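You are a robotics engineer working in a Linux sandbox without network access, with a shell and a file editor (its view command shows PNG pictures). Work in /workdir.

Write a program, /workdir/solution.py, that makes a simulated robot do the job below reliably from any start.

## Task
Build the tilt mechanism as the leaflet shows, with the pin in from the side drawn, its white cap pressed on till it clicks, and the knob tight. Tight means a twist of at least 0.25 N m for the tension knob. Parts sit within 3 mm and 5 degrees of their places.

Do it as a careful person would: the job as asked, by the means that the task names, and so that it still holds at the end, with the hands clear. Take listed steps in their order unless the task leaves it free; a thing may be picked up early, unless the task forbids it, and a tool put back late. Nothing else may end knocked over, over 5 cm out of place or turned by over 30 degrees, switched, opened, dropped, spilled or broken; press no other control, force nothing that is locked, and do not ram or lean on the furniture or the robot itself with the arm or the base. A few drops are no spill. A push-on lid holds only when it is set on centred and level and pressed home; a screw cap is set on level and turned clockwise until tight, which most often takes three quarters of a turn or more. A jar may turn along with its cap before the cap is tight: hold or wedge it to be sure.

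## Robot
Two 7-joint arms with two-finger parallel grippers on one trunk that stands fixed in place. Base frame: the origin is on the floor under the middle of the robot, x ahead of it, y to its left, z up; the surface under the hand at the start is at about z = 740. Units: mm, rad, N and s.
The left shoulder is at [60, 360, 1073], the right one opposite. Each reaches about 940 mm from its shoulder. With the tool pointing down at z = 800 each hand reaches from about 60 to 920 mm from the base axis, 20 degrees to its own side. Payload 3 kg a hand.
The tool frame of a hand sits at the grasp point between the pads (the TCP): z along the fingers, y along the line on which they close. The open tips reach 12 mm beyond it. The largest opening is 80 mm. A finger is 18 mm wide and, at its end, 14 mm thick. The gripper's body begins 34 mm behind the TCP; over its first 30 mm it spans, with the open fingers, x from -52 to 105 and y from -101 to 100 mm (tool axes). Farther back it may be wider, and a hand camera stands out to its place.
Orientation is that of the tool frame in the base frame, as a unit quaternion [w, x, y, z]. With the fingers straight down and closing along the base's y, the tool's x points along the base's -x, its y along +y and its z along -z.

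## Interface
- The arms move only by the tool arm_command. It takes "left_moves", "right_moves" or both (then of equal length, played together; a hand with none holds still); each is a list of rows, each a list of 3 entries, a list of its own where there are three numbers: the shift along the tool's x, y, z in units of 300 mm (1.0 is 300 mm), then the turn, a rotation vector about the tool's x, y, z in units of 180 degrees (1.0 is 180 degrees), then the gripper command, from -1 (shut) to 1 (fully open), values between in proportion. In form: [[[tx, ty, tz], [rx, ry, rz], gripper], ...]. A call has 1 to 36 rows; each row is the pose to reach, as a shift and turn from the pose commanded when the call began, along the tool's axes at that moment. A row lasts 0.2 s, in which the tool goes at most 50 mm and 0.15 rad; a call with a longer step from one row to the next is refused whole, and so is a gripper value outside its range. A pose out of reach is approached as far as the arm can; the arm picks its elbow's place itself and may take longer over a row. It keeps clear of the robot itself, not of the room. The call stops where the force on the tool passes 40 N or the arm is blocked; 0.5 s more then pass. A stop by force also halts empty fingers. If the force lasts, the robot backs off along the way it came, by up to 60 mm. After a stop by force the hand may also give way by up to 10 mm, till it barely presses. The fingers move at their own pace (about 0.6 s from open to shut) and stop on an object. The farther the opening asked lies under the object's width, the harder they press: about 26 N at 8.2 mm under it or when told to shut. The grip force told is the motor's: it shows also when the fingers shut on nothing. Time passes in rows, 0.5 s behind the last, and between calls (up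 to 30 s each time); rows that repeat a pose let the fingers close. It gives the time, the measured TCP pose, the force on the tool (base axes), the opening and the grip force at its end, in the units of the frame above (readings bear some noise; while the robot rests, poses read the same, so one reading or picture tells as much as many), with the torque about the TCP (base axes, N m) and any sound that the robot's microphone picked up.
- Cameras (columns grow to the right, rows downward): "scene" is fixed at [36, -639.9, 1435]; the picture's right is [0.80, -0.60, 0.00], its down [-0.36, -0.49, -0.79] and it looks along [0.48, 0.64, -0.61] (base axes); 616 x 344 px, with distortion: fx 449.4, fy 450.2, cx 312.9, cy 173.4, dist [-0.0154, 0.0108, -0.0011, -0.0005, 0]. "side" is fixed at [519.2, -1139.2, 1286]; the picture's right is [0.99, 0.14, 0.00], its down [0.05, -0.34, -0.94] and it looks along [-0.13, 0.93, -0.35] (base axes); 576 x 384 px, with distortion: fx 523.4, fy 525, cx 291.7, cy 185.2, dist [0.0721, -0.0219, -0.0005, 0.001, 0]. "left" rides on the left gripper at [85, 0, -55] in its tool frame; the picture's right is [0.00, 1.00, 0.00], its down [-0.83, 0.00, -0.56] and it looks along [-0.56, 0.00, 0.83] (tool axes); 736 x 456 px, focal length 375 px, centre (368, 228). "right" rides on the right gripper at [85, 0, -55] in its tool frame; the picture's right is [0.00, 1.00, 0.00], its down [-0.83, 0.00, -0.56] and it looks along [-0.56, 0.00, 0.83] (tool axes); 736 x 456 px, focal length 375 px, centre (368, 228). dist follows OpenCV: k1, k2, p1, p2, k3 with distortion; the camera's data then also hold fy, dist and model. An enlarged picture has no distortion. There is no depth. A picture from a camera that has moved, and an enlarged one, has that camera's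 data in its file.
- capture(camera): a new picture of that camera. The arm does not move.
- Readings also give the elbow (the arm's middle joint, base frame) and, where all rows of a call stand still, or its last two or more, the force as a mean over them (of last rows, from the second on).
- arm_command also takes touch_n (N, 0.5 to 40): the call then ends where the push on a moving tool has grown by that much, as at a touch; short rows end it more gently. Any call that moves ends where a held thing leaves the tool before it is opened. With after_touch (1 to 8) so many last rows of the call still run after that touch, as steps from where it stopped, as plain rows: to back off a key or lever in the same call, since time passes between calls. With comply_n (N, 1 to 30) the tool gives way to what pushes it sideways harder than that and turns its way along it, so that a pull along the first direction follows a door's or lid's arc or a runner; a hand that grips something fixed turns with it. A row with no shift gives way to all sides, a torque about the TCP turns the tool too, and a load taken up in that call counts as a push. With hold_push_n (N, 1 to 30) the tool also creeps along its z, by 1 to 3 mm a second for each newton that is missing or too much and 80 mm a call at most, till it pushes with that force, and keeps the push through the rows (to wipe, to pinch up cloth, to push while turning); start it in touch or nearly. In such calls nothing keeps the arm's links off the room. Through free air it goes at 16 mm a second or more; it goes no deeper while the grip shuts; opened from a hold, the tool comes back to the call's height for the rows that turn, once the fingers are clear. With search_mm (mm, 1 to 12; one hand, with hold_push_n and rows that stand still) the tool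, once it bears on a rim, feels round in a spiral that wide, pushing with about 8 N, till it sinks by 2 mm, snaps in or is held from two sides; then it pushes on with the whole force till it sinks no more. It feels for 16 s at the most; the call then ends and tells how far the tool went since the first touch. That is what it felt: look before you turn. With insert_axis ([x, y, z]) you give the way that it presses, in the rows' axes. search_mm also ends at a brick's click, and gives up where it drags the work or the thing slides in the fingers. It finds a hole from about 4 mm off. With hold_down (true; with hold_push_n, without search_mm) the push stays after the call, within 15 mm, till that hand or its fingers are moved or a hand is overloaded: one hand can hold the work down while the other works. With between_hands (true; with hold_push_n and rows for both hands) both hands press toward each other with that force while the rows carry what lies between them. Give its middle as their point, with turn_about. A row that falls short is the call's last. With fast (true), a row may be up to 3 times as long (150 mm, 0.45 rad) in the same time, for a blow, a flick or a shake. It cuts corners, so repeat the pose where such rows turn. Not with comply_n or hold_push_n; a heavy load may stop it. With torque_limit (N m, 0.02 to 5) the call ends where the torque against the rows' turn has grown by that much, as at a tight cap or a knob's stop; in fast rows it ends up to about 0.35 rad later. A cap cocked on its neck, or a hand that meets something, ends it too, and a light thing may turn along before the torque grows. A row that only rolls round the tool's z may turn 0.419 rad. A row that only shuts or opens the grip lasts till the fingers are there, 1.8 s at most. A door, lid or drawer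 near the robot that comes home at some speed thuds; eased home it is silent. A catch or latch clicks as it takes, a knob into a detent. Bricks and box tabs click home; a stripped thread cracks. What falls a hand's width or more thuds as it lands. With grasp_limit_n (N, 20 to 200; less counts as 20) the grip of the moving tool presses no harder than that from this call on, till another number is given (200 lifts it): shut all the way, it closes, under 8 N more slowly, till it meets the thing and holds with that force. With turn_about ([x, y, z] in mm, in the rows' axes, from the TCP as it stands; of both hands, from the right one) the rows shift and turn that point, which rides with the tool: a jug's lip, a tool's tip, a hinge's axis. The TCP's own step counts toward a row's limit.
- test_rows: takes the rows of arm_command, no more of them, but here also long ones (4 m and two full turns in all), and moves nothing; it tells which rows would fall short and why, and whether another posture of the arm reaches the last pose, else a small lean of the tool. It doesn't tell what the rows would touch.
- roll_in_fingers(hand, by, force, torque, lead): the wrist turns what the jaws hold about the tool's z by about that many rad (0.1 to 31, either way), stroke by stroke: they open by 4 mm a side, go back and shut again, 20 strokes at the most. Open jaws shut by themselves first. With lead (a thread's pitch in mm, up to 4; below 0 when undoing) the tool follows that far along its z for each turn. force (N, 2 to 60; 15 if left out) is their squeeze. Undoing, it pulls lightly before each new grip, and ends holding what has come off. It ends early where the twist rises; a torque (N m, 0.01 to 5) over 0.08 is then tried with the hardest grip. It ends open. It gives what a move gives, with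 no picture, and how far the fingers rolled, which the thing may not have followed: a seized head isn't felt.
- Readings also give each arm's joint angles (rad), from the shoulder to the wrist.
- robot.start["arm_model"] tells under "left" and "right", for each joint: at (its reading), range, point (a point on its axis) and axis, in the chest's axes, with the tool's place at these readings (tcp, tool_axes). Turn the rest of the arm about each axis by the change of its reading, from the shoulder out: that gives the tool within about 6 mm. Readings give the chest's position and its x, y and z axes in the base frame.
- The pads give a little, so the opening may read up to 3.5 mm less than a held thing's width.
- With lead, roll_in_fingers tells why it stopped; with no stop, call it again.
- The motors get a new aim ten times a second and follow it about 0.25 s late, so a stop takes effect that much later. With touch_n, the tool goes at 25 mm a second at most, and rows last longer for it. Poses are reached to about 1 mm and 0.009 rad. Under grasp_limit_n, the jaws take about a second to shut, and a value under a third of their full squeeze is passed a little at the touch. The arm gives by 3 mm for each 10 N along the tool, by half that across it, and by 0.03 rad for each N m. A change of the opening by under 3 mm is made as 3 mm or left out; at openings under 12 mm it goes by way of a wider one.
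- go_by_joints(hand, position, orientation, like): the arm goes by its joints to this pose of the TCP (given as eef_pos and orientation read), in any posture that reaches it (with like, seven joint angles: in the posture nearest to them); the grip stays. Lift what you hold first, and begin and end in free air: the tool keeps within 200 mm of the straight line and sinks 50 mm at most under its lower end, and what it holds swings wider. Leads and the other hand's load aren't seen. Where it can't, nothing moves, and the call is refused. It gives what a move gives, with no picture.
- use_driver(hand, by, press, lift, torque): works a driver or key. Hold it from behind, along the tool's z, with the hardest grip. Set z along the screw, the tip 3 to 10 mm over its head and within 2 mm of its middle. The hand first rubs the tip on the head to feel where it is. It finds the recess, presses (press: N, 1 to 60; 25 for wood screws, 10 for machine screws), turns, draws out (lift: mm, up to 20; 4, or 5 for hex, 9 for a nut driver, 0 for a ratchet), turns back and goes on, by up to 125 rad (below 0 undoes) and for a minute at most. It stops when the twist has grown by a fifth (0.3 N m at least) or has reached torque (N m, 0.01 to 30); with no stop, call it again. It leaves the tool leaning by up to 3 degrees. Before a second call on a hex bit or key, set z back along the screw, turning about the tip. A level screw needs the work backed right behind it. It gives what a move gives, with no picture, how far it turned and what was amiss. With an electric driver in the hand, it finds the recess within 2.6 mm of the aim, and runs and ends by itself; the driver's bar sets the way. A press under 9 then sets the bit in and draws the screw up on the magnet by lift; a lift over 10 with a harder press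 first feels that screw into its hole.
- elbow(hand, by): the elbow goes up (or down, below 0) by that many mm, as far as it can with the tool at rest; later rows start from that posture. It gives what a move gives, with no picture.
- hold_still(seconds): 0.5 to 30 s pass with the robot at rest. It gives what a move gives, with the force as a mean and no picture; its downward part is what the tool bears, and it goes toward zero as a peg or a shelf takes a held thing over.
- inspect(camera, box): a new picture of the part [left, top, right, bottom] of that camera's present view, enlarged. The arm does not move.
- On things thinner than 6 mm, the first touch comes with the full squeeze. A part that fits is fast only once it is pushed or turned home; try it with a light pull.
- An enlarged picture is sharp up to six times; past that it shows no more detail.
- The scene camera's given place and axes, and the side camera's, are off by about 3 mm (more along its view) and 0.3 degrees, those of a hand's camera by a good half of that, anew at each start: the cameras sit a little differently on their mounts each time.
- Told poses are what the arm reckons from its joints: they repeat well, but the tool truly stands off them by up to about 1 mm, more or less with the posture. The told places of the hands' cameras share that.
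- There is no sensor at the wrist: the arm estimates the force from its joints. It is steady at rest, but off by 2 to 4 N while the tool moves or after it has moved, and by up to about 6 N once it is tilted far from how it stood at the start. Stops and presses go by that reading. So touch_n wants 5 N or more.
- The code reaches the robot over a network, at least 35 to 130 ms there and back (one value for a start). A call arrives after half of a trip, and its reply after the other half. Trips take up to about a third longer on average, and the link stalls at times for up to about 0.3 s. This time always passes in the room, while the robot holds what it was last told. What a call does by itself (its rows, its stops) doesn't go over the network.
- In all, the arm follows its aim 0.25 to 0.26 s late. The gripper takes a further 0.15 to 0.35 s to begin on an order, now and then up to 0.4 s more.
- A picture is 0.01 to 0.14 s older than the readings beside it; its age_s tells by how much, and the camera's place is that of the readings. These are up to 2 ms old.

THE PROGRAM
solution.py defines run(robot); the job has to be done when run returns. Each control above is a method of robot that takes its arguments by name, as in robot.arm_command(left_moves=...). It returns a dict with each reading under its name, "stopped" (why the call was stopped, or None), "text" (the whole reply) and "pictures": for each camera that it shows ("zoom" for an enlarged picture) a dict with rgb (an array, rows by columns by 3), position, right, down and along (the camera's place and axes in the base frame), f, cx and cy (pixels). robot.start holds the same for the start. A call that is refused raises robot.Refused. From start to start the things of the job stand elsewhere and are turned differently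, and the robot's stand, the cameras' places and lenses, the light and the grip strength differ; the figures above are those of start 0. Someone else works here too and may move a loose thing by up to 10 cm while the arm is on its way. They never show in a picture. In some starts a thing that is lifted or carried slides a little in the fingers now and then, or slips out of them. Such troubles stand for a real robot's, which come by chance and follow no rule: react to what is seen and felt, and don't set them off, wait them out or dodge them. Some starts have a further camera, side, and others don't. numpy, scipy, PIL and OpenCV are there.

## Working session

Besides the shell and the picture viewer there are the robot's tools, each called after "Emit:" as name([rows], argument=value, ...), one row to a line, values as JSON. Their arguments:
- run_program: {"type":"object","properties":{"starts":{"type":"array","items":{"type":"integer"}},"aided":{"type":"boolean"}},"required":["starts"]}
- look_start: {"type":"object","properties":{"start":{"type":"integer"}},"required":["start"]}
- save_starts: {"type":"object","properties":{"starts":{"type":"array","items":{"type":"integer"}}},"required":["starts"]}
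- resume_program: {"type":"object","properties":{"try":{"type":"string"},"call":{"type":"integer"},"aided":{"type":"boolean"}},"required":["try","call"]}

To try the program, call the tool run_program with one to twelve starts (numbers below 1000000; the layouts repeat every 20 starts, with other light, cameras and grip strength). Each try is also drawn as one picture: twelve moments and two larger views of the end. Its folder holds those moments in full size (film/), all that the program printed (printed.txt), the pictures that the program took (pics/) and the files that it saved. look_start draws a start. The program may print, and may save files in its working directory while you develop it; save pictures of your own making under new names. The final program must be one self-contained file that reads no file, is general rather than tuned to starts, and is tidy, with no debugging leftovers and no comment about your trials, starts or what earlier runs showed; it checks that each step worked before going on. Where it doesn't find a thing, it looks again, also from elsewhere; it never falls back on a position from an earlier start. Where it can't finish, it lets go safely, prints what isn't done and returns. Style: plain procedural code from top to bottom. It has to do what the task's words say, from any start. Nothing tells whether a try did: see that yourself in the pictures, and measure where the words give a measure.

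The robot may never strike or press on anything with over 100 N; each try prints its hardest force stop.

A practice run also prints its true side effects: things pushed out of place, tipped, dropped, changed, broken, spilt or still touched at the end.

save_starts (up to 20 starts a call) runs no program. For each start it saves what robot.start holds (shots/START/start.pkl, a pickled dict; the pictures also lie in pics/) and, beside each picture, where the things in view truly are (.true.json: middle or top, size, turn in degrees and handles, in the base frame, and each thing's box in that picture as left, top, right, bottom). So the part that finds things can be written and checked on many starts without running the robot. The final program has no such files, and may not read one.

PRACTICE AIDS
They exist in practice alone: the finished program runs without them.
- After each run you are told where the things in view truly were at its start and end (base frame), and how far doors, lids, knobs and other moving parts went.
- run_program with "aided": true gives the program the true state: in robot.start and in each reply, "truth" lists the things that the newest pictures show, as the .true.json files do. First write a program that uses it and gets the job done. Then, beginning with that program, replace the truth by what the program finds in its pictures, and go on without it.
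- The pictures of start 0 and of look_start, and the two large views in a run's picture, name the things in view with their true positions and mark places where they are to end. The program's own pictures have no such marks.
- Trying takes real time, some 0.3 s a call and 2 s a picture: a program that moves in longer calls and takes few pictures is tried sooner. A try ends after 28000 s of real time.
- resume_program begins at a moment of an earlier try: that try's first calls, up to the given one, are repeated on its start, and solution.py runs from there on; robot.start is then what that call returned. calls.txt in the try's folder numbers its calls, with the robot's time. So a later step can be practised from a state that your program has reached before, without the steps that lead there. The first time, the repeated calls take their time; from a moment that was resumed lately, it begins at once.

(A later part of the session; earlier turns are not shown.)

```bash
cd /workdir; for s in 304 307 309; do echo "--- $s"; grep -n -E "passe|40 N|SETBACK|=====" runs/030_start$s/log.txt | sed -e 's/  */ /g' | cut -c1-330 | grep -B1 -v "=====" ; done
```

```text
--- 304
28:===== placing the plate after call 28
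45: [44 t=39] l 5 [573.1 102.6 777. ] yaw -0 F [-1.1 -1.2 0.3] Mz 0.14 o 60.1 g 31.4 q [0.21 0.6 0.23 0.65] Ey 290 {'touch_n': 8} stops so far: 1, the hardest at 40 N | stopped in row 5 (left hand): the force on the tool passed its limit at 40 N (the readings are from after the stop); the commanded pose is now the measured one
46: [45 t=41] l 2 [573. 102.7 777.1] yaw -0 F [ 2.7 -1.6 -1.4] Mz 0.04 o 71.9 g 0.2 q [0.21 0.6 0.23 0.65] Ey 290 {'grasp_limit_n': 200} stops so far: 1, the hardest at 40 N
47: [46 t=42] l 3 [572.4 102.9 831.9] yaw -0 F [ 0.4 -0.2 -0.3] Mz 0.15 o 71.9 g 0.1 q [0.18 0.47 0.28 0.61] Ey 300 stops so far: 1, the hardest at 40 N
49:===== the first rubber stop after call 47
51: [48 t=44] l 1 [572.5 102.9 866.2] yaw -0 F [-0.6 0.7 0.5] Mz 0.15 o 80.0 g 0.1 q [0.16 0.4 0.3 0.59] Ey 304 stops so far: 1, the hardest at 40 N
52: [49 t=47] l 7 [552.8 303.5 866.3] yaw -45 F [-0.2 0.5 -0.1] Mz 0.22 o 80.0 g 0.0 q [-0.17 0.26 0.3 -0.44] Ey 362 stops so far: 1, the hardest at 40 N
55: [52 t=50] l 2 [553. 302.8 866.7] yaw -45 F [-0.8 0.4 0.8] Mz 0.06 o 37.8 g 0.0 q [-0.17 0.27 0.3 -0.43] Ey 362 {'grasp_limit_n': 200} stops so far: 1, the hardest at 40 N
56: [53 t=54] l 5 [553.1 302.3 783.5] yaw -60 F [ 2.9 -0.3 -0.3] Mz 0.26 o 37.8 g 0.1 q [-0.13 0.46 0.24 -0.53] Ey 368 {'touch_n': 12} stops so far: 1, the hardest at 40 N
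58: [55 t=56] l 3 [552.5 302.7 755.4] yaw -60 F [-0.8 -0.6 -1.2] Mz 0.15 o 37.8 g 0.2 q [-0.1 0.53 0.2 -0.48] Ey 366 {'touch_n': 8} stops so far: 1, the hardest at 40 N
59: [56 t=58] l 2 [552.5 302.8 755.4] yaw -60 F [-0.8 -0.6 -1.2] Mz 0.16 o 27.9 g 0.1 q [-0.1 0.53 0.2 -0.48] Ey 366 {'grasp_limit_n': 200} stops so far: 1, the hardest at 40 N
60: [57 t=59] l 2 [552.5 302.8 755.3] yaw -60 F [-0.6 -0.4 -0.9] Mz 0.23 o 21.4 g 17.1 q [-0.1 0.53 0.2 -0.48] Ey 366 {'grasp_limit_n': 20} stops so far: 1, the hardest at 40 N
61: [58 t=60] l 1 [552.5 303. 776.5] yaw -60 F [-0.1 0.9 -0.5] Mz 0.14 o 21.4 g 17.2 q [-0.12 0.48 0.23 -0.51] Ey 367 stops so far: 1, the hardest at 40 N
62: [59 t=63] l 11 [666.2 102.5 867.7] yaw -1 F [-0.8 -0.4 -0.2] Mz 0.16 o 21.4 g 17.2 q [0.17 0.68 0.26 0.44] Ey 294 stops so far: 1, the hardest at 40 N
63: [60 t=64] l 4 [667.1 101.7 789.3] yaw -1 F [ 2.6 -1.1 0.5] Mz 0.16 o 21.4 g 17.0 q [0.2 0.82 0.23 0.44] Ey 286 stops so far: 1, the hardest at 40 N
66: [63 t=66] l 1 [667. 101.4 774.4] yaw -0 F [ 0.5 0.4 -1.7] Mz 0.27 o 21.4 g 17.4 q [0.2 0.85 0.23 0.45] Ey 285 {'touch_n': 12} stops so far: 1, the hardest at 40 N
67: [64 t=67] l 2 [667.3 101.2 761.9] yaw -0 F [-1.1 0.4 1.9] Mz 0.4 o 22.3 g 20.0 q [0.2 0.88 0.22 0.45] Ey 283 {'touch_n': 8} stops so far: 1, the hardest at 40 N
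68: [65 t=68] l 2 [667.4 100.7 761.8] yaw -0 F [ 0.1 -1.3 2.6] Mz 0.34 o 34.4 g 0.1 q [0.2 0.88 0.22 0.45] Ey 283 {'grasp_limit_n': 200} stops so far: 1, the hardest at 40 N
69: [66 t=69] l 3 [667.4 101.4 816.1] yaw -0 F [ 1.6 1.1 -0.5] Mz 0.16 o 34.7 g 0.1 q [0.19 0.78 0.24 0.44] Ey 289 stops so far: 1, the hardest at 40 N
72:===== the second rubber stop after call 68
74: [69 t=71] l 2 [666.9 102. 866.1] yaw -0 F [ 0.9 2.8 -0.4] Mz 0.2 o 80.0 g 0.1 q [0.18 0.69 0.25 0.44] Ey 293 stops so far: 1, the hardest at 40 N
75: [70 t=73] l 9 [467.3 322.9 865.2] yaw -45 F [ 2.5 0.7 -1.3] Mz 0.32 o 80.0 g 0.0 q [-0.2 0.01 0.29 -0.7 ] Ey 354 stops so far: 1, the hardest at 40 N
78: [73 t=76] l 2 [467.6 322.4 865. ] yaw -45 F [3. 1.6 0. ] Mz 0.42 o 38.4 g 0.0 q [-0.2 0.02 0.29 -0.69] Ey 354 {'grasp_limit_n': 200} stops so far: 1, the hardest at 40 N
79: [74 t=80] l 5 [468.2 321.2 783.6] yaw -45 F [-0.4 -1.9 -1.4] Mz 0.29 o 38.4 g 0.1 q [-0.16 0.3 0.19 -0.49] Ey 371 {'touch_n': 12} stops so far: 1, the hardest at 40 N
81: [76 t=81] l 3 [467.7 321.9 755.3] yaw -45 F [1.1 0.3 1.2] Mz 0.25 o 38.4 g 0.0 q [-0.09 0.39 0.12 -0.45] Ey 369 {'touch_n': 8} stops so far: 1, the hardest at 40 N
82: [77 t=83] l 2 [467.5 321.7 755.3] yaw -45 F [1.4 0.8 0.7] Mz 0.37 o 28.5 g 0.1 q [-0.07 0.39 0.1 -0.43] Ey 367 {'grasp_limit_n': 200} stops so far: 1, the hardest at 40 N
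83: [78 t=84] l 2 [467.5 321.7 755.3] yaw -45 F [1.4 1.1 0.8] Mz 0.36 o 21.1 g 17.8 q [-0.07 0.39 0.1 -0.43] Ey 367 {'grasp_limit_n': 20} stops so far: 1, the hardest at 40 N
84: [79 t=85] l 1 [467.6 321.7 776.3] yaw -45 F [-0.7 0.5 -1.5] Mz 0.07 o 21.1 g 17.8 q [-0.13 0.32 0.15 -0.46] Ey 370 stops so far: 1, the hardest at 40 N
85: [80 t=88] l 11 [521.6 102.7 812.7] yaw -75 F [ 1.6 1.7 -1.7] Mz 0.25 o 21.1 g 18.4 q [ 0.11 0.44 0.36 -0.56] Ey 308 stops so far: 1, the hardest at 40 N
88: [83 t=89] l 1 [522.5 101.8 812.9] yaw -76 F [ 1.7 0.9 -3. ] Mz 0.28 o 21.1 g 17.6 q [ 0.11 0.44 0.37 -0.57] Ey 308 {'touch_n': 12} stops so far: 1, the hardest at 40 N
89: [84 t=90] l 2 [521.7 102.3 783.4] yaw -76 F [ 0. 0.8 -0.6] Mz 0.31 o 21.1 g 17.5 q [ 0.14 0.51 0.32 -0.53] Ey 302 {'touch_n': 12} stops so far: 1, the hardest at 40 N
92: [87 t=92] l 1 [521.5 102.8 775.1] yaw -75 F [ 1.4 1.1 -0.9] Mz 0.28 o 21.1 g 17.4 q [ 0.15 0.53 0.3 -0.52] Ey 300 {'touch_n': 12} stops so far: 1, the hardest at 40 N
93: [88 t=93] l 2 [521.5 102.5 762.2] yaw -75 F [ 0.3 0.2 -0.1] Mz 0.25 o 22.6 g 22.3 q [ 0.17 0.56 0.28 -0.5 ] Ey 297 {'touch_n': 8} stops so far: 1, the hardest at 40 N | stopped in row 2 (left hand): the force on the tool changed by as much as was asked; the commanded pose now lies on the row's line, as far along as the tool 
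94: [89 t=94] l 2 [521.5 102.5 762.2] yaw -75 F [0.4 0.1 0. ] Mz 0.25 o 34.7 g 0.1 q [ 0.17 0.56 0.28 -0.5 ] Ey 297 {'grasp_limit_n': 200} stops so far: 1, the hardest at 40 N
95: [90 t=96] l 3 [520.8 102.7 818.1] yaw -75 F [ 0.2 -0.9 0.3] Mz 0.11 o 34.7 g 0.1 q [ 0.1 0.42 0.37 -0.56] Ey 309 stops so far: 1, the hardest at 40 N
98:===== the housing after call 92
100: [93 t=97] l 2 [521.2 103.3 866.5] yaw -75 F [ 0.3 1.5 -0.2] Mz 0.21 o 80.0 g 0.1 q [ 0.05 0.3 0.44 -0.63] Ey 316 stops so far: 1, the hardest at 40 N
101: [94 t=100] l 9 [694. 371. 866.1] yaw -38 F [ 2.5 -0.6 0.2] Mz 0.19 o 80.0 g 0.0 q [-0.19 0.53 0.18 -0.59] Ey 389 stops so far: 1, the hardest at 40 N
104: [97 t=102] l 2 [693.7 371. 865.9] yaw -38 F [1.9 0. 0. ] Mz 0.17 o 51.1 g 0.0 q [-0.19 0.53 0.18 -0.59] Ey 389 {'grasp_limit_n': 200} stops so far: 1, the hardest at 40 N
105: [98 t=104] l 3 [694.1 369.9 822.5] yaw -38 F [ 1.7 -0.9 0.1] Mz 0.36 o 51.1 g 0.0 q [-0.18 0.62 0.17 -0.58] Ey 390 {'touch_n': 12} stops so far: 1, the hardest at 40 N
107: [100 t=106] l 3 [694. 370.1 795.2] yaw -38 F [ 1. -0.3 1.4] Mz 0.51 o 51.1 g 0.1 q [-0.17 0.67 0.15 -0.57] Ey 390 {'touch_n': 8} stops so far: 1, the hardest at 40 N
108: [101 t=108] l 2 [694. 370.1 795.1] yaw -37 F [1. 0. 1.3] Mz 0.59 o 40.9 g 0.0 q [-0.16 0.67 0.15 -0.56] Ey 390 {'grasp_limit_n': 200} stops so far: 1, the hardest at 40 N
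109: [102 t=109] l 2 [694. 370.1 795.1] yaw -37 F [1.2 0.3 1.3] Mz 0.65 o 37.8 g 19.7 q [-0.16 0.67 0.15 -0.56] Ey 390 {'grasp_limit_n': 20} stops so far: 1, the hardest at 40 N
110: [103 t=110] l 2 [693.9 370.2 795.2] yaw -37 F [0.6 0.8 1.7] Mz 0.64 o 37.8 g 31.2 q [-0.16 0.67 0.15 -0.56] Ey 390 {'grasp_limit_n': 200} stops so far: 1, the hardest at 40 N
111: [104 t=111] l 1 [693.8 370.5 815.2] yaw -37 F [ 3. -0.8 -4.3] Mz 0.03 o 37.8 g 31.1 q [-0.17 0.63 0.16 -0.57] Ey 391 stops so far: 1, the hardest at 40 N
112: [105 t=115] l 14 [553.1 119.7 910.7] yaw -87 F [-0.5 0.5 -3.9] Mz 0.15 o 37.8 g 31.0 q [-0.02 0.26 0.48 -0.92] Ey 326 stops so far: 1, the hardest at 40 N
113: [106 t=116] l 1 [543.2 102.5 911.1] yaw -90 F [ 0.3 -1.4 -4.3] Mz 0.17 o 37.8 g 31.0 q [-0.01 0.26 0.5 -0.94] Ey 322 stops so far: 1, the hardest at 40 N
116: [109 t=117] l 1 [542.3 100.9 896.6] yaw -90 F [ 2.7 0. -4. ] Mz 0.39 o 37.8 g 31.3 q [ 0.01 0.28 0.48 -0.9 ] Ey 320 {'touch_n': 12} stops so far: 1, the hardest at 40 N
117: [110 t=118] l 1 [543. 102. 897.9] yaw -90 F [ 2. -1.4 -5.7] Mz 0.32 o 37.8 g 31.2 q [ 0.01 0.28 0.48 -0.9 ] Ey 320 {'touch_n': 12} stops so far: 1, the hardest at 40 N
118: [111 t=122] l 9 [542.7 102.1 812.9] yaw -90 F [-0.1 0.5 -1.2] Mz 0.29 o 37.8 g 31.4 q [ 0.09 0.47 0.37 -0.78] Ey 311 {'touch_n': 8} stops so far: 1, the hardest at 40 N
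119: [112 t=124] l 2 [542.7 102.1 812.9] yaw -90 F [ 0.9 -0.2 -0.9] Mz 0.23 o 49.6 g 0.1 q [ 0.09 0.47 0.37 -0.78] Ey 311 {'grasp_limit_n': 200} stops so far: 1, the hardest at 40 N
120: [113 t=125] l 3 [543.2 102.3 866.7] yaw -90 F [ 0.7 0.5 -0.6] Mz 0.13 o 49.6 g 0.1 q [ 0.04 0.35 0.45 -0.86] Ey 318 stops so far: 1, the hardest at 40 N
123:===== the pin after call 115
125: [116 t=129] l 12 [596. 494.2 866.7] yaw -90 F [ 2.4 -0.7 1.1] Mz 0.01 o 79.7 g 0.2 q [-0.78 0.42 0.47 -2.05] Ey 471 stops so far: 1, the hardest at 40 N
131: [122 t=132] l 2 [596.4 494.4 866.5] yaw -90 F [ 2.9 -0.9 1.4] Mz 0.09 o 32.2 g 0.2 q [-0.78 0.42 0.47 -2.05] Ey 471 {'grasp_limit_n': 200} stops so far: 1, the hardest at 40 N
132: [123 t=135] l 4 [595.4 492.5 803.2] yaw -90 F [ 2.1 -0.2 2.5] Mz 0.16 o 32.2 g 0.1 q [-0.74 0.56 0.43 -2.05] Ey 491 {'touch_n': 12} stops so far: 1, the hardest at 40 N
134: [125 t=137] l 2 [595.2 492.8 803.3] yaw -90 F [ 2.2 -0.5 2.3] Mz 0.17 o 22.3 g 0.0 q [-0.74 0.56 0.43 -2.05] Ey 491 {'grasp_limit_n': 200} stops so far: 1, the hardest at 40 N
135: [126 t=138] l 3 [595.2 493.3 775.6] yaw -90 F [ 2.9 -0.9 0.5] Mz 0.05 o 22.3 g 0.1 q [-0.73 0.62 0.41 -2.05] Ey 499 {'touch_n': 8} stops so far: 1, the hardest at 40 N
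136: [127 t=139] l 2 [595.2 493.5 775.9] yaw -90 F [ 3.1 -0.8 0. ] Mz 0.04 o 22.3 g 0.1 q [-0.73 0.62 0.41 -2.05] Ey 499 {'grasp_limit_n': 200} stops so far: 1, the hardest at 40 N
137: [128 t=141] l 2 [595.2 493.5 775.8] yaw -90 F [ 3.2 -0.7 0.1] Mz 0.04 o 17.1 g 18.2 q [-0.73 0.62 0.41 -2.05] Ey 499 {'grasp_limit_n': 20} stops so far: 1, the hardest at 40 N
138: [129 t=142] l 1 [595.2 494.1 793.8] yaw -90 F [ 1.9 -1.8 0.1] Mz 0.03 o 17.1 g 17.9 q [-0.74 0.58 0.43 -2.05] Ey 494 stops so far: 1, the hardest at 40 N
139: [130 t=145] l 13 [589.3 228.9 776.2] yaw -91 F [ 0.7 -0.6 0.6] Mz 0.2 o 17.1 g 17.7 q [-0.33 0.6 0.5 -1.64] Ey 400 stops so far: 1, the hardest at 40 N
142: [133 t=146] l 1 [589.7 222. 777.3] yaw -91 F [3.3 0.7 2.2] Mz 0.0 o 17.1 g 17.6 q [-0.32 0.61 0.5 -1.62] Ey 397 {'touch_n': 12} stops so far: 1, the hardest at 40 N
143: [134 t=147] l 2 [589.4 204.6 776.8] yaw -90 F [ 1.8 1.3 -0.9] Mz 0.04 o 17.1 g 18.1 q [-0.28 0.61 0.5 -1.58] Ey 389 {'touch_n': 9} stops so far: 1, the hardest at 40 N
145: [136 t=149] l 3 [589.3 176.4 776.9] yaw -91 F [-0.6 2.6 0.8] Mz -0.03 o 17.1 g 18.0 q [-0.22 0.62 0.49 -1.53] Ey 376 {'touch_n': 9} stops so far: 1, the hardest at 40 N
147: [138 t=151] l 3 [589.1 152.2 777. ] yaw -90 F [-0.4 -0.9 -0.3] Mz 0.04 o 17.1 g 17.7 q [-0.17 0.64 0.48 -1.48] Ey 364 {'touch_n': 9} stops so far: 1, the hardest at 40 N
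149: [140 t=152] l 1 [588.9 146. 776.8] yaw -90 F [-2.2 1.6 0.1] Mz 0.32 o 17.1 g 17.8 q [-0.15 0.64 0.48 -1.47] Ey 361 {'touch_n': 9} stops so far: 1, the hardest at 40 N
151: [142 t=154] l 2 [589. 146. 776.9] yaw -90 F [-1.3 1.4 0.6] Mz 0.33 o 29.1 g 0.0 q [-0.15 0.64 0.48 -1.47] Ey 361 {'grasp_limit_n': 200} stops so far: 1, the hardest at 40 N
152: [143 t=155] l 3 [589. 146.6 832.1] yaw -90 F [ 2.4 -0.5 -0.8] Mz -0.07 o 29.1 g 0.1 q [-0.21 0.5 0.54 -1.46] Ey 363 stops so far: 1, the hardest at 40 N
155:===== the cap after call 145
157: [146 t=156] l 1 [589.2 147.5 865. ] yaw -90 F [ 2.4 -1.2 0.3] Mz 0.1 o 29.1 g 0.1 q [-0.24 0.42 0.57 -1.46] Ey 362 stops so far: 1, the hardest at 40 N
158: [147 t=159] l 13 [ 540.3 519.1 1049.1] yaw 0 F [ 0.5 -0.7 -0.5] Mz 0.18 o 29.1 g 0.0 q [-0.46 -0.1 0.13 -0.34] Ey 372 stops so far: 1, the hardest at 40 N
159: [148 t=162] r 13 [507.3 -45.6 865.8] yaw 90 F [ 0.7 -0.4 0.3] Mz 0.02 o 80.0 g 0.2 q [ 0.23 0.31 0.36 -1.43] Ey -293 stops so far: 1, the hardest at 40 N
163: [152 t=166] r 2 [507.3 -46.8 865.8] yaw 90 F [ 0.6 -0.4 0.3] Mz 0.01 o 31.6 g 0.1 q [ 0.22 0.31 0.37 -1.44] Ey -293 {'grasp_limit_n': 200} stops so far: 1, the hardest at 40 N
164: [153 t=169] r 4 [507.2 -47.4 805.5] yaw 89 F [1.2 0.7 1.3] Mz 0.14 o 31.6 g 0.0 q [ 0.22 0.47 0.38 -1.48] Ey -284 {'touch_n': 12} stops so far: 1, the hardest at 40 N
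166: [155 t=170] r 2 [507.1 -47.4 805.6] yaw 89 F [1.3 0.8 1.3] Mz 0.15 o 21.7 g 0.0 q [ 0.22 0.47 0.38 -1.48] Ey -284 {'grasp_limit_n': 200} stops so far: 1, the hardest at 40 N
167: [156 t=172] r 3 [507.3 -46.9 777.2] yaw 89 F [-0.2 -0.1 2.1] Mz -0.02 o 21.7 g 0.3 q [ 0.21 0.56 0.38 -1.5 ] Ey -281 {'touch_n': 8} stops so far: 1, the hardest at 40 N
168: [157 t=173] r 2 [507.3 -46.9 777.2] yaw 89 F [ 0.1 -0.3 1.5] Mz -0.02 o 21.7 g 0.2 q [ 0.21 0.56 0.38 -1.5 ] Ey -281 {'grasp_limit_n': 200} stops so far: 1, the hardest at 40 N
169: [158 t=174] r 2 [507.1 -46.5 777.4] yaw 89 F [0.2 0.3 0.8] Mz 0.05 o 17.1 g 19.3 q [ 0.23 0.55 0.37 -1.49] Ey -278 {'grasp_limit_n': 20} stops so far: 1, the hardest at 40 N
170: [159 t=175] r 1 [507.2 -46.9 796.8] yaw 89 F [-0.6 -1. -1.1] Mz -0.17 o 17.1 g 19.4 q [ 0.25 0.49 0.35 -1.49] Ey -278 stops so far: 1, the hardest at 40 N
171: [160 t=177] r 6 [586.6 32.2 797.7] yaw 90 F [ 1. -0.7 0.5] Mz 0.08 o 17.1 g 19.1 q [ 0.41 0.69 0.22 -1.31] Ey -238 stops so far: 1, the hardest at 40 N
174: [163 t=178] r 1 [586.8 35.1 797.6] yaw 89 F [ 1.3 -1. 0.2] Mz 0.15 o 17.1 g 19.0 q [ 0.42 0.69 0.21 -1.3 ] Ey -236 {'touch_n': 12} stops so far: 1, the hardest at 40 N
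175: [164 t=179] r 1 [587.2 34.8 779. ] yaw 89 F [ 0.5 -1.3 1.2] Mz -0.09 o 17.1 g 19.8 q [ 0.42 0.73 0.22 -1.31] Ey -233 {'touch_n': 12} stops so far: 1, the hardest at 40 N
178: [167 t=182] l 2 [ 540.1 519.4 1049.1] yaw -0 F [0.5 0.8 0.9] Mz 0.13 o 0.0 g 4.8 q [-0.46 -0.1 0.13 -0.34] Ey 372 {'grasp_limit_n': 20} stops so far: 1, the hardest at 40 N
179: [168 t=185] l 13 [589.1 172.3 865.4] yaw -91 F [ 2.1 0.3 -0.1] Mz 0.21 o 0.0 g 4.5 q [-0.27 0.41 0.53 -1.96] Ey 370 stops so far: 1, the hardest at 40 N
181: [170 t=189] l 5 [588.6 171.9 776.3] yaw -91 F [4.3 0.7 0.4] Mz 0.02 o 0.0 g 4.9 q [-0.26 0.64 0.53 -2.05] Ey 382 {'touch_n': 12} stops so far: 1, the hardest at 40 N
183: [172 t=191] l 2 [588.5 160.9 775.9] yaw -90 F [2. 5.6 0.3] Mz 0.02 o 0.0 g 5.0 q [-0.23 0.65 0.53 -2.03] Ey 377 {'touch_n': 8} stops so far: 1, the hardest at 40 N
186: [175 t=192] r 1 [586.7 43. 779. ] yaw 89 F [ 0.3 -0.8 0.2] Mz 0.02 o 17.1 g 19.1 q [ 0.44 0.74 0.21 -1.28] Ey -228 {'touch_n': 12} stops so far: 1, the hardest at 40 N
187: [176 t=193] r 2 [587.9 56.5 778.6] yaw 89 F [ 0.2 -4.4 -0.4] Mz 0.0 o 17.1 g 18.8 q [ 0.47 0.76 0.19 -1.25] Ey -221 {'touch_n': 9} stops so far: 1, the hardest at 40 N
189: [178 t=195] r 2 [587.3 57.8 778.7] yaw 89 F [ 0.6 -0.3 0.7] Mz 0.08 o 29.1 g 0.0 q [ 0.47 0.76 0.19 -1.25] Ey -220 {'grasp_limit_n': 200} stops so far: 1, the hardest at 40 N
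190: [179 t=196] r 3 [587.9 57.3 834.2] yaw 89 F [ 0.4 -0.3 -0.5] Mz -0.11 o 29.1 g 0.1 q [ 0.49 0.64 0.17 -1.23] Ey -228 stops so far: 1, the hardest at 40 N
191: [180 t=197] l 2 [588.8 160.8 775.8] yaw -90 F [2.3 5. 0.4] Mz 0.09 o 0.0 g 5.3 q [-0.23 0.65 0.53 -2.03] Ey 377 {'grasp_limit_n': 20} stops so far: 1, the hardest at 40 N
< truncated lines 95-454 >
...far: 2, the hardest at 40 N
--- 309
303:===== the knob after call 279
537: [512 t=717] r 6 [644.7 93.9 833.8] yaw 54 F [-1. 1.4 1.4] Mz 0.05 o 43.8 g 23.6 q [ 0.51 0.89 0.2 -0.18] Ey -201 {'hold_push_n': 22} stops so far: 1, the hardest at 40 N | stopped in row 6 (right hand): the force on the tool passed its limit at 40 N (the readings are from after the stop); the commanded pose is now the measu
538: [513 t=718] r hold_still [644.7 93.9 833.8] yaw 54 F [-1.2 1.5 1.4] Mz 0.08 o 43.8 g 23.8 q [ 0.51 0.89 0.2 -0.18] Ey -201 stops so far: 1, the hardest at 40 N
539: [514 t=719] r hold_still [644.7 93.9 833.8] yaw 54 F [-1.4 1.5 1.4] Mz 0.07 o 43.8 g 24.0 q [ 0.51 0.89 0.2 -0.18] Ey -201 stops so far: 1, the hardest at 40 N
540: [515 t=720] r hold_still [644.7 93.9 833.8] yaw 54 F [-1.3 1.5 1.4] Mz 0.08 o 43.8 g 24.0 q [ 0.51 0.89 0.2 -0.18] Ey -201 stops so far: 1, the hardest at 40 N
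541: [516 t=721] r hold_still [644.7 93.9 833.8] yaw 54 F [-1.3 1.4 1.3] Mz 0.08 o 43.8 g 23.3 q [ 0.51 0.89 0.2 -0.18] Ey -201 stops so far: 1, the hardest at 40 N
542: [517 t=723] r 6 [646.6 95.3 832. ] yaw 45 F [-2.5 -1. 18.1] Mz 0.02 o 43.5 g 22.6 q [ 0.54 0.9 0.17 -0.04] Ey -196 {'hold_push_n': 22} stops so far: 1, the hardest at 40 N
543: [518 t=724] r hold_still [646.6 95.3 832. ] yaw 45 F [-2.9 -1.2 18.4] Mz 0.01 o 43.5 g 23.0 q [ 0.54 0.9 0.17 -0.04] Ey -196 stops so far: 1, the hardest at 40 N
544: [519 t=725] r hold_still [646.6 95.3 832. ] yaw 45 F [-2.8 -1.1 18.3] Mz 0.02 o 43.5 g 22.7 q [ 0.53 0.9 0.17 -0.04] Ey -196 stops so far: 1, the hardest at 40 N
545: [520 t=726] r hold_still [646.7 95.3 832. ] yaw 45 F [-2.7 -1. 18.4] Mz 0.01 o 43.5 g 22.9 q [ 0.53 0.9 0.17 -0.04] Ey -196 stops so far: 1, the hardest at 40 N
546: [521 t=727] r hold_still [646.7 95.3 831.9] yaw 45 F [-2.7 -1.1 18.4] Mz 0.01 o 43.5 g 22.8 q [ 0.53 0.9 0.17 -0.04] Ey -196 stops so far: 1, the hardest at 40 N
547: [522 t=729] r 6 [647.5 95.4 828.6] yaw 37 F [ 0.6 -2.5 18.4] Mz 0.58 o 43.5 g 23.3 q [0.55 0.91 0.15 0.08] Ey -193 {'hold_push_n': 22} stops so far: 1, the hardest at 40 N
548: [523 t=730] r hold_still [647.6 95.4 828.6] yaw 37 F [ 0.4 -2.2 18.4] Mz 0.55 o 43.5 g 23.5 q [0.55 0.91 0.14 0.08] Ey -193 stops so far: 1, the hardest at 40 N
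549: [524 t=731] r hold_still [647.6 95.4 828.6] yaw 37 F [ 0.4 -2.3 18.4] Mz 0.51 o 43.5 g 22.9 q [0.55 0.91 0.14 0.08] Ey -193 stops so far: 1, the hardest at 40 N
550: [525 t=732] r hold_still [647.6 95.4 828.6] yaw 37 F [ 0.5 -2.2 18.5] Mz 0.51 o 43.5 g 23.2 q [0.55 0.91 0.14 0.08] Ey -193 stops so far: 1, the hardest at 40 N
551: [526 t=733] r hold_still [647.6 95.4 828.6] yaw 37 F [ 0.4 -2.3 18.4] Mz 0.48 o 43.5 g 23.3 q [0.55 0.91 0.14 0.08] Ey -193 stops so far: 1, the hardest at 40 N
552: [527 t=734] r hold_still [647.6 95.4 828.6] yaw 37 F [ 0.4 -2.2 18.5] Mz 0.47 o 43.5 g 23.6 q [0.55 0.91 0.14 0.08] Ey -193 stops so far: 1, the hardest at 40 N
553: [528 t=735] r hold_still [647.6 95.4 828.6] yaw 37 F [ 0.5 -2.3 18.4] Mz 0.45 o 43.5 g 23.4 q [0.55 0.91 0.14 0.08] Ey -193 stops so far: 1, the hardest at 40 N
554: [529 t=736] r hold_still [647.6 95.4 828.6] yaw 37 F [ 0.4 -2.1 18.5] Mz 0.42 o 43.5 g 22.6 q [0.55 0.91 0.14 0.08] Ey -193 stops so far: 1, the hardest at 40 N
555: [530 t=737] r hold_still [647.6 95.4 828.6] yaw 37 F [ 0.4 -2.2 18.4] Mz 0.41 o 43.5 g 23.3 q [0.55 0.91 0.14 0.08] Ey -193 stops so far: 1, the hardest at 40 N
556: [531 t=738] r hold_still [647.6 95.4 828.6] yaw 37 F [ 0.4 -2.1 18.4] Mz 0.41 o 43.5 g 23.4 q [0.55 0.91 0.14 0.08] Ey -193 stops so far: 1, the hardest at 40 N
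557: [532 t=739] r hold_still [647.6 95.4 828.6] yaw 37 F [ 0.4 -2.1 18.5] Mz 0.39 o 43.5 g 23.4 q [0.55 0.91 0.14 0.08] Ey -193 stops so far: 1, the hardest at 40 N
558: [533 t=740] r hold_still [647.6 95.4 828.6] yaw 37 F [ 0.4 -2.1 18.5] Mz 0.37 o 43.5 g 23.0 q [0.55 0.91 0.14 0.08] Ey -193 stops so far: 1, the hardest at 40 N
559: [534 t=741] r hold_still [647.6 95.4 828.5] yaw 37 F [ 0.4 -2.2 18.3] Mz 0.37 o 43.5 g 22.9 q [0.55 0.91 0.14 0.08] Ey -193 stops so far: 1, the hardest at 40 N
560: [535 t=742] r hold_still [647.6 95.4 828.5] yaw 37 F [ 0.4 -2. 18.4] Mz 0.36 o 43.5 g 23.5 q [0.55 0.91 0.14 0.08] Ey -193 stops so far: 1, the hardest at 40 N
561: [536 t=743] r hold_still [647.6 95.4 828.5] yaw 37 F [ 0.3 -2.1 18.4] Mz 0.34 o 43.5 g 23.0 q [0.55 0.91 0.14 0.08] Ey -193 stops so far: 1, the hardest at 40 N
562: [537 t=744] r hold_still [647.6 95.4 828.5] yaw 37 F [ 0.4 -2.1 18.3] Mz 0.33 o 43.5 g 23.7 q [0.55 0.91 0.14 0.08] Ey -193 stops so far: 1, the hardest at 40 N
563: [538 t=745] r hold_still [647.6 95.4 828.5] yaw 37 F [ 0.4 -2.1 18.4] Mz 0.33 o 43.5 g 23.1 q [0.55 0.91 0.14 0.08] Ey -193 stops so far: 1, the hardest at 40 N
564: [539 t=747] r 6 [649.1 95.2 825.7] yaw 29 F [ 4.6 -1.9 19.4] Mz 0.59 o 45.1 g 24.5 q [0.57 0.91 0.12 0.21] Ey -189 {'hold_push_n': 22} stops so far: 1, the hardest at 40 N
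565: [540 t=748] r hold_still [649.1 95.2 825.7] yaw 29 F [ 4.1 -2.2 19.8] Mz 0.58 o 45.1 g 23.7 q [0.57 0.91 0.12 0.22] Ey -189 stops so far: 1, the hardest at 40 N
566: [541 t=749] r hold_still [649.1 95.1 825.7] yaw 29 F [ 4.2 -2.1 19.8] Mz 0.55 o 45.1 g 23.9 q [0.57 0.91 0.12 0.22] Ey -189 stops so far: 1, the hardest at 40 N
567: [542 t=750] r hold_still [649.1 95.1 825.7] yaw 29 F [ 4.1 -2.1 19.8] Mz 0.51 o 45.1 g 24.3 q [0.57 0.91 0.11 0.22] Ey -189 stops so far: 1, the hardest at 40 N
568: [543 t=751] r hold_still [649. 95.1 825.7] yaw 29 F [ 4.1 -2.2 19.8] Mz 0.5 o 45.1 g 24.3 q [0.57 0.91 0.11 0.22] Ey -189 stops so far: 1, the hardest at 40 N
569: [544 t=752] r hold_still [649. 95.1 825.7] yaw 29 F [ 4.1 -2.1 19.7] Mz 0.48 o 45.1 g 23.3 q [0.57 0.91 0.11 0.22] Ey -189 stops so far: 1, the hardest at 40 N
570: [545 t=753] r hold_still [649. 95.1 825.7] yaw 29 F [ 3.9 -2.3 19.7] Mz 0.46 o 45.1 g 23.9 q [0.57 0.91 0.11 0.22] Ey -189 stops so far: 1, the hardest at 40 N
571: [546 t=754] r hold_still [649. 95.1 825.7] yaw 28 F [ 3.9 -2.3 19.7] Mz 0.45 o 45.1 g 23.9 q [0.57 0.91 0.11 0.22] Ey -189 stops so far: 1, the hardest at 40 N
572: [547 t=756] r hold_still [649. 95.1 825.7] yaw 28 F [ 3.9 -2.2 19.7] Mz 0.44 o 45.1 g 24.4 q [0.57 0.91 0.11 0.22] Ey -189 stops so far: 1, the hardest at 40 N
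573: [548 t=757] r hold_still [649. 95.1 825.7] yaw 28 F [ 3.9 -2.4 19.8] Mz 0.41 o 45.1 g 23.9 q [0.57 0.91 0.11 0.22] Ey -189 stops so far: 1, the hardest at 40 N
574: [549 t=758] r hold_still [649. 95. 825.7] yaw 28 F [ 3.8 -2.2 19.6] Mz 0.4 o 45.1 g 24.1 q [0.57 0.91 0.11 0.22] Ey -189 stops so far: 1, the hardest at 40 N
575: [550 t=759] r hold_still [649. 95. 825.7] yaw 28 F [ 3.8 -2.4 19.7] Mz 0.39 o 45.1 g 24.1 q [0.57 0.91 0.11 0.22] Ey -189 stops so far: 1, the hardest at 40 N
576: [551 t=760] r hold_still [649. 95. 825.7] yaw 28 F [ 3.8 -2.4 19.7] Mz 0.37 o 45.1 g 23.6 q [0.57 0.91 0.11 0.22] Ey -189 stops so far: 1, the hardest at 40 N
577: [552 t=761] r hold_still [649. 95. 825.6] yaw 28 F [ 3.7 -2.3 19.7] Mz 0.37 o 45.1 g 23.8 q [0.57 0.91 0.11 0.22] Ey -189 stops so far: 1, the hardest at 40 N
578: [553 t=762] r hold_still [649. 95. 825.6] yaw 28 F [ 3.8 -2.4 19.7] Mz 0.34 o 45.1 g 24.0 q [0.57 0.91 0.11 0.22] Ey -189 stops so far: 1, the hardest at 40 N
579: [554 t=763] r hold_still [649. 95. 825.6] yaw 28 F [ 3.8 -2.4 19.8] Mz 0.34 o 45.1 g 23.6 q [0.57 0.91 0.11 0.22] Ey -189 stops so far: 1, the hardest at 40 N
580: [555 t=764] r hold_still [649. 95. 825.6] yaw 28 F [ 3.7 -2.4 19.7] Mz 0.33 o 45.1 g 23.8 q [0.57 0.91 0.11 0.22] Ey -189 stops so far: 1, the hardest at 40 N
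581: [556 t=766] r 2 [649. 95. 825.6] yaw 28 F [ 0.1 -1.9 0.6] Mz 0.11 o 68.2 g 0.0 q [0.57 0.91 0.11 0.22] Ey -189 {'grasp_limit_n': 200} stops so far: 1, the hardest at 40 N
584: [559 t=767] r 10 [646.2 94.7 823.5] yaw 34 F [-2. -1.2 0.5] Mz 0.19 o 68.2 g 0.1 q [0.56 0.91 0.13 0.14] Ey -191 {'touch_n': 12} stops so far: 1, the hardest at 40 N | stopped in row 3 (right hand): the force on the tool changed by as much as was asked; the commanded pose now lies on the row's line, as far along as the tool
585:!!!!! SETBACK the right hand was stopped: stopped in row 3 (right hand): the force on the tool changed by as much as was asked; the commanded pose now lies on the row's line, as far along as the tool got
586: [560 t=768] l 2 [ 539.3 471.1 1050. ] yaw 0 F [-0.1 0.3 -0.6] Mz 0.0 o 44.2 g 0.1 q [-0.19 -0.14 -0.04 -0.23] Ey 370 {'grasp_limit_n': 200} stops so far: 1, the hardest at 40 N
587: [561 t=769] l 2 [ 539.3 471.1 1050. ] yaw 0 F [-0.1 0.2 -0.6] Mz 0.01 o 80.0 g 0.1 q [-0.19 -0.14 -0.04 -0.23] Ey 370 {'grasp_limit_n': 200} stops so far: 1, the hardest at 40 N
588: [562 t=771] r 2 [646.2 94.8 823.6] yaw 34 F [-1.7 -0.9 -0.3] Mz 0.19 o 72.0 g 0.0 q [0.56 0.91 0.13 0.14] Ey -191 {'grasp_limit_n': 200} stops so far: 1, the hardest at 40 N
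589: [563 t=772] r 2 [646.5 94.8 882.8] yaw 34 F [-0.2 0.5 -1.7] Mz -0.07 o 72.0 g 0.0 q [0.56 0.81 0.14 0.14] Ey -199 stops so far: 1, the hardest at 40 N
590: [564 t=773] r 2 [646.5 95. 883.7] yaw 34 F [ 0.8 0.7 -1.8] Mz -0.1 o 80.0 g 0.1 q [0.56 0.81 0.14 0.13] Ey -199 {'grasp_limit_n': 200} stops so far: 1, the hardest at 40 N
591: [565 t=774] r 2 [646.5 94.9 883.8] yaw 34 F [ 0.8 0.7 -1.8] Mz -0.1 o 67.8 g 0.0 q [0.56 0.81 0.14 0.13] Ey -199 {'grasp_limit_n': 200} stops so far: 1, the hardest at 40 N
594: [568 t=778] r 10 [642.7 91.8 852.4] yaw 101 F [-0.2 0.9 0.4] Mz -0.08 o 67.8 g 0.2 q [ 0.41 0.88 0.34 -0.94] Ey -218 {'touch_n': 12} stops so far: 1, the hardest at 40 N
595: [569 t=790] r roll_in_fingers [642.2 91.5 852.2] yaw 101 F [0.8 0.1 2. ] Mz -0.03 o 68.5 g 0.0 q [ 0.41 0.88 0.34 -0.94] Ey -218 {'by': 3.0, 'force': 20, 'torque': 0.35, 'lead': 1.25} stops so far: 1, the hardest at 40 N | fingers rolled: 0.0 | strokes: 2 | stopped: the twist at the wrist rose to the torque asked for
596: [570 t=791] r 2 [642.3 91.5 852.2] yaw 101 F [0.7 0.1 2. ] Mz -0.03 o 68.5 g 0.0 q [ 0.41 0.88 0.34 -0.94] Ey -218 {'grasp_limit_n': 200} stops so far: 1, the hardest at 40 N
599: [573 t=793] r 1 [641.7 90.5 853.4] yaw 99 F [-0.1 -1.6 -0.1] Mz -0.04 o 68.5 g 0.1 q [ 0.41 0.87 0.34 -0.92] Ey -218 {'touch_n': 12} stops so far: 1, the hardest at 40 N
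600: [574 t=794] r hold_still [641.7 90.6 853.2] yaw 99 F [-0.2 -1.4 -0.1] Mz -0.04 o 68.5 g 0.0 q [ 0.41 0.87 0.34 -0.92] Ey -218 stops so far: 1, the hardest at 40 N
601: [575 t=795] r hold_still [641.7 90.6 853.2] yaw 99 F [-0.1 -1.5 -0.1] Mz -0.04 o 68.5 g 0.0 q [ 0.41 0.87 0.34 -0.92] Ey -218 stops so far: 1, the hardest at 40 N
602: [576 t=796] r hold_still [641.7 90.5 853.2] yaw 99 F [-0.1 -1.5 -0.1] Mz -0.05 o 68.5 g 0.0 q [ 0.41 0.87 0.34 -0.92] Ey -218 stops so far: 1, the hardest at 40 N
603: [577 t=797] r hold_still [641.7 90.6 853.2] yaw 99 F [-0.1 -1.5 -0.1] Mz -0.04 o 68.5 g 0.1 q [ 0.41 0.87 0.34 -0.92] Ey -218 stops so far: 1, the hardest at 40 N
604: [578 t=798] r 2 [641.7 90.5 853.2] yaw 99 F [-0.2 -1.4 0. ] Mz -0.04 o 49.6 g 0.0 q [ 0.41 0.87 0.34 -0.92] Ey -218 {'grasp_limit_n': 200} stops so far: 1, the hardest at 40 N
605: [579 t=800] r 2 [642. 90.4 853.2] yaw 100 F [ 0.6 -1.7 0.5] Mz 0.11 o 45.4 g 19.4 q [ 0.41 0.87 0.34 -0.92] Ey -218 {'grasp_limit_n': 20} stops so far: 1, the hardest at 40 N
606: [580 t=801] r 2 [642. 90.4 853.1] yaw 100 F [ 2.1 0.1 -0.4] Mz -0.29 o 45.4 g 23.8 q [ 0.41 0.87 0.34 -0.93] Ey -218 {'grasp_limit_n': 200} stops so far: 1, the hardest at 40 N
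607: [581 t=803] r 6 [642.2 90.7 850.8] yaw 93 F [-9.7 -7. 20.6] Mz 1.02 o 47.7 g 24.2 q [ 0.42 0.87 0.32 -0.82] Ey -216 {'hold_push_n': 22} stops so far: 1, the hardest at 40 N
608: [582 t=804] r hold_still [642.2 90.7 850.8] yaw 92 F [-9.7 -7.3 21.1] Mz 1.13 o 47.7 g 24.4 q [ 0.42 0.87 0.32 -0.81] Ey -216 stops so far: 1, the hardest at 40 N
609: [583 t=805] r hold_still [642.2 90.7 850.8] yaw 92 F [-10.1 -7.2 21.3] Mz 1.08 o 47.7 g 23.7 q [ 0.43 0.87 0.31 -0.81] Ey -216 stops so far: 1, the hardest at 40 N
610: [584 t=806] r hold_still [642.2 90.7 850.7] yaw 92 F [-9.9 -7. 21.1] Mz 1.05 o 47.7 g 23.7 q [ 0.43 0.87 0.31 -0.81] Ey -216 stops so far: 1, the hardest at 40 N
611: [585 t=807] r hold_still [642.2 90.7 850.7] yaw 92 F [-9.6 -7.1 21. ] Mz 0.92 o 47.7 g 23.9 q [ 0.43 0.87 0.31 -0.81] Ey -216 stops so far: 1, the hardest at 40 N
612: [586 t=808] r hold_still [642.2 90.7 850.7] yaw 92 F [-9.3 -6.2 20. ] Mz 0.47 o 47.7 g 24.4 q [ 0.43 0.87 0.31 -0.8 ] Ey -216 stops so far: 1, the hardest at 40 N
613: [587 t=809] r hold_still [642.2 90.7 850.7] yaw 92 F [-8.7 -6.2 20.3] Mz 0.59 o 47.7 g 23.1 q [ 0.43 0.87 0.31 -0.8 ] Ey -216 stops so far: 1, the hardest at 40 N
614: [588 t=810] r hold_still [642.2 90.8 850.6] yaw 92 F [-9.4 -6.5 20.8] Mz 0.8 o 47.7 g 24.7 q [ 0.43 0.87 0.31 -0.8 ] Ey -216 stops so far: 1, the hardest at 40 N
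615: [589 t=811] r hold_still [642.2 90.8 850.6] yaw 92 F [-9. -5.8 19.7] Mz 0.39 o 47.7 g 23.9 q [ 0.43 0.88 0.31 -0.8 ] Ey -216 stops so far: 1, the hardest at 40 N
616: [590 t=812] r hold_still [642.3 90.8 850.6] yaw 92 F [-9. -6.4 20.4] Mz 0.53 o 47.7 g 24.3 q [ 0.43 0.88 0.31 -0.8 ] Ey -216 stops so far: 1, the hardest at 40 N
617: [591 t=813] r hold_still [642.3 90.8 850.6] yaw 92 F [-9.7 -6.8 21. ] Mz 0.8 o 47.7 g 24.0 q [ 0.43 0.88 0.31 -0.8 ] Ey -216 stops so far: 1, the hardest at 40 N
618: [592 t=814] r hold_still [642.3 90.8 850.5] yaw 92 F [-9.4 -5.9 20. ] Mz 0.68 o 47.7 g 24.3 q [ 0.43 0.88 0.31 -0.8 ] Ey -216 stops so far: 1, the hardest at 40 N
619: [593 t=815] r hold_still [642.3 90.8 850.5] yaw 92 F [-9.1 -5.7 19.5] Mz 0.44 o 47.7 g 23.7 q [ 0.43 0.88 0.31 -0.8 ] Ey -216 stops so far: 1, the hardest at 40 N
620: [594 t=816] r hold_still [642.3 90.9 850.5] yaw 92 F [-8.8 -5.9 19.8] Mz 0.33 o 47.7 g 24.1 q [ 0.43 0.88 0.31 -0.8 ] Ey -216 stops so far: 1, the hardest at 40 N
621: [595 t=817] r hold_still [642.3 90.9 850.5] yaw 92 F [-9.5 -6.5 20.2] Mz 0.76 o 47.7 g 23.4 q [ 0.43 0.88 0.31 -0.8 ] Ey -216 stops so far: 1, the hardest at 40 N
622: [596 t=818] r hold_still [642.3 90.9 850.4] yaw 92 F [-9. -5.2 19.2] Mz 0.43 o 47.7 g 23.7 q [ 0.43 0.88 0.31 -0.8 ] Ey -216 stops so far: 1, the hardest at 40 N
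623: [597 t=820] r hold_still [642.3 90.9 850.4] yaw 92 F [-8.5 -5.5 19.3] Mz 0.34 o 47.7 g 24.3 q [ 0.43 0.88 0.31 -0.8 ] Ey -215 stops so far: 1, the hardest at 40 N
624: [598 t=821] r 2 [642.2 90.8 850.4] yaw 92 F [-1. 0.5 0. ] Mz 0.1 o 67.5 g 0.0 q [ 0.43 0.87 0.31 -0.8 ] Ey -216 {'grasp_limit_n': 200} stops so far: 1, the hardest at 40 N
625: [599 t=822] r 2 [641.5 90.5 911.1] yaw 91 F [-0.4 0.8 1.6] Mz 0.1 o 67.5 g 0.0 q [ 0.42 0.79 0.33 -0.8 ] Ey -222 stops so far: 1, the hardest at 40 N
626: [600 t=823] r 1 [642.6 90.8 922.1] yaw 92 F [-0.5 -0.7 0.4] Mz 0.03 o 67.5 g 0.1 q [ 0.41 0.77 0.34 -0.82] Ey -224 stops so far: 1, the hardest at 40 N
627:===== leaving after call 600
628: [601 t=826] r 13 [ 539.5 -288.5 1049.7] yaw -0 F [ 1.1 -0.3 -1. ] Mz 0.05 o 67.5 g 0.1 q [ 0.09 -0.16 0.06 0.14] Ey -353 stops so far: 1, the hardest at 40 N
```

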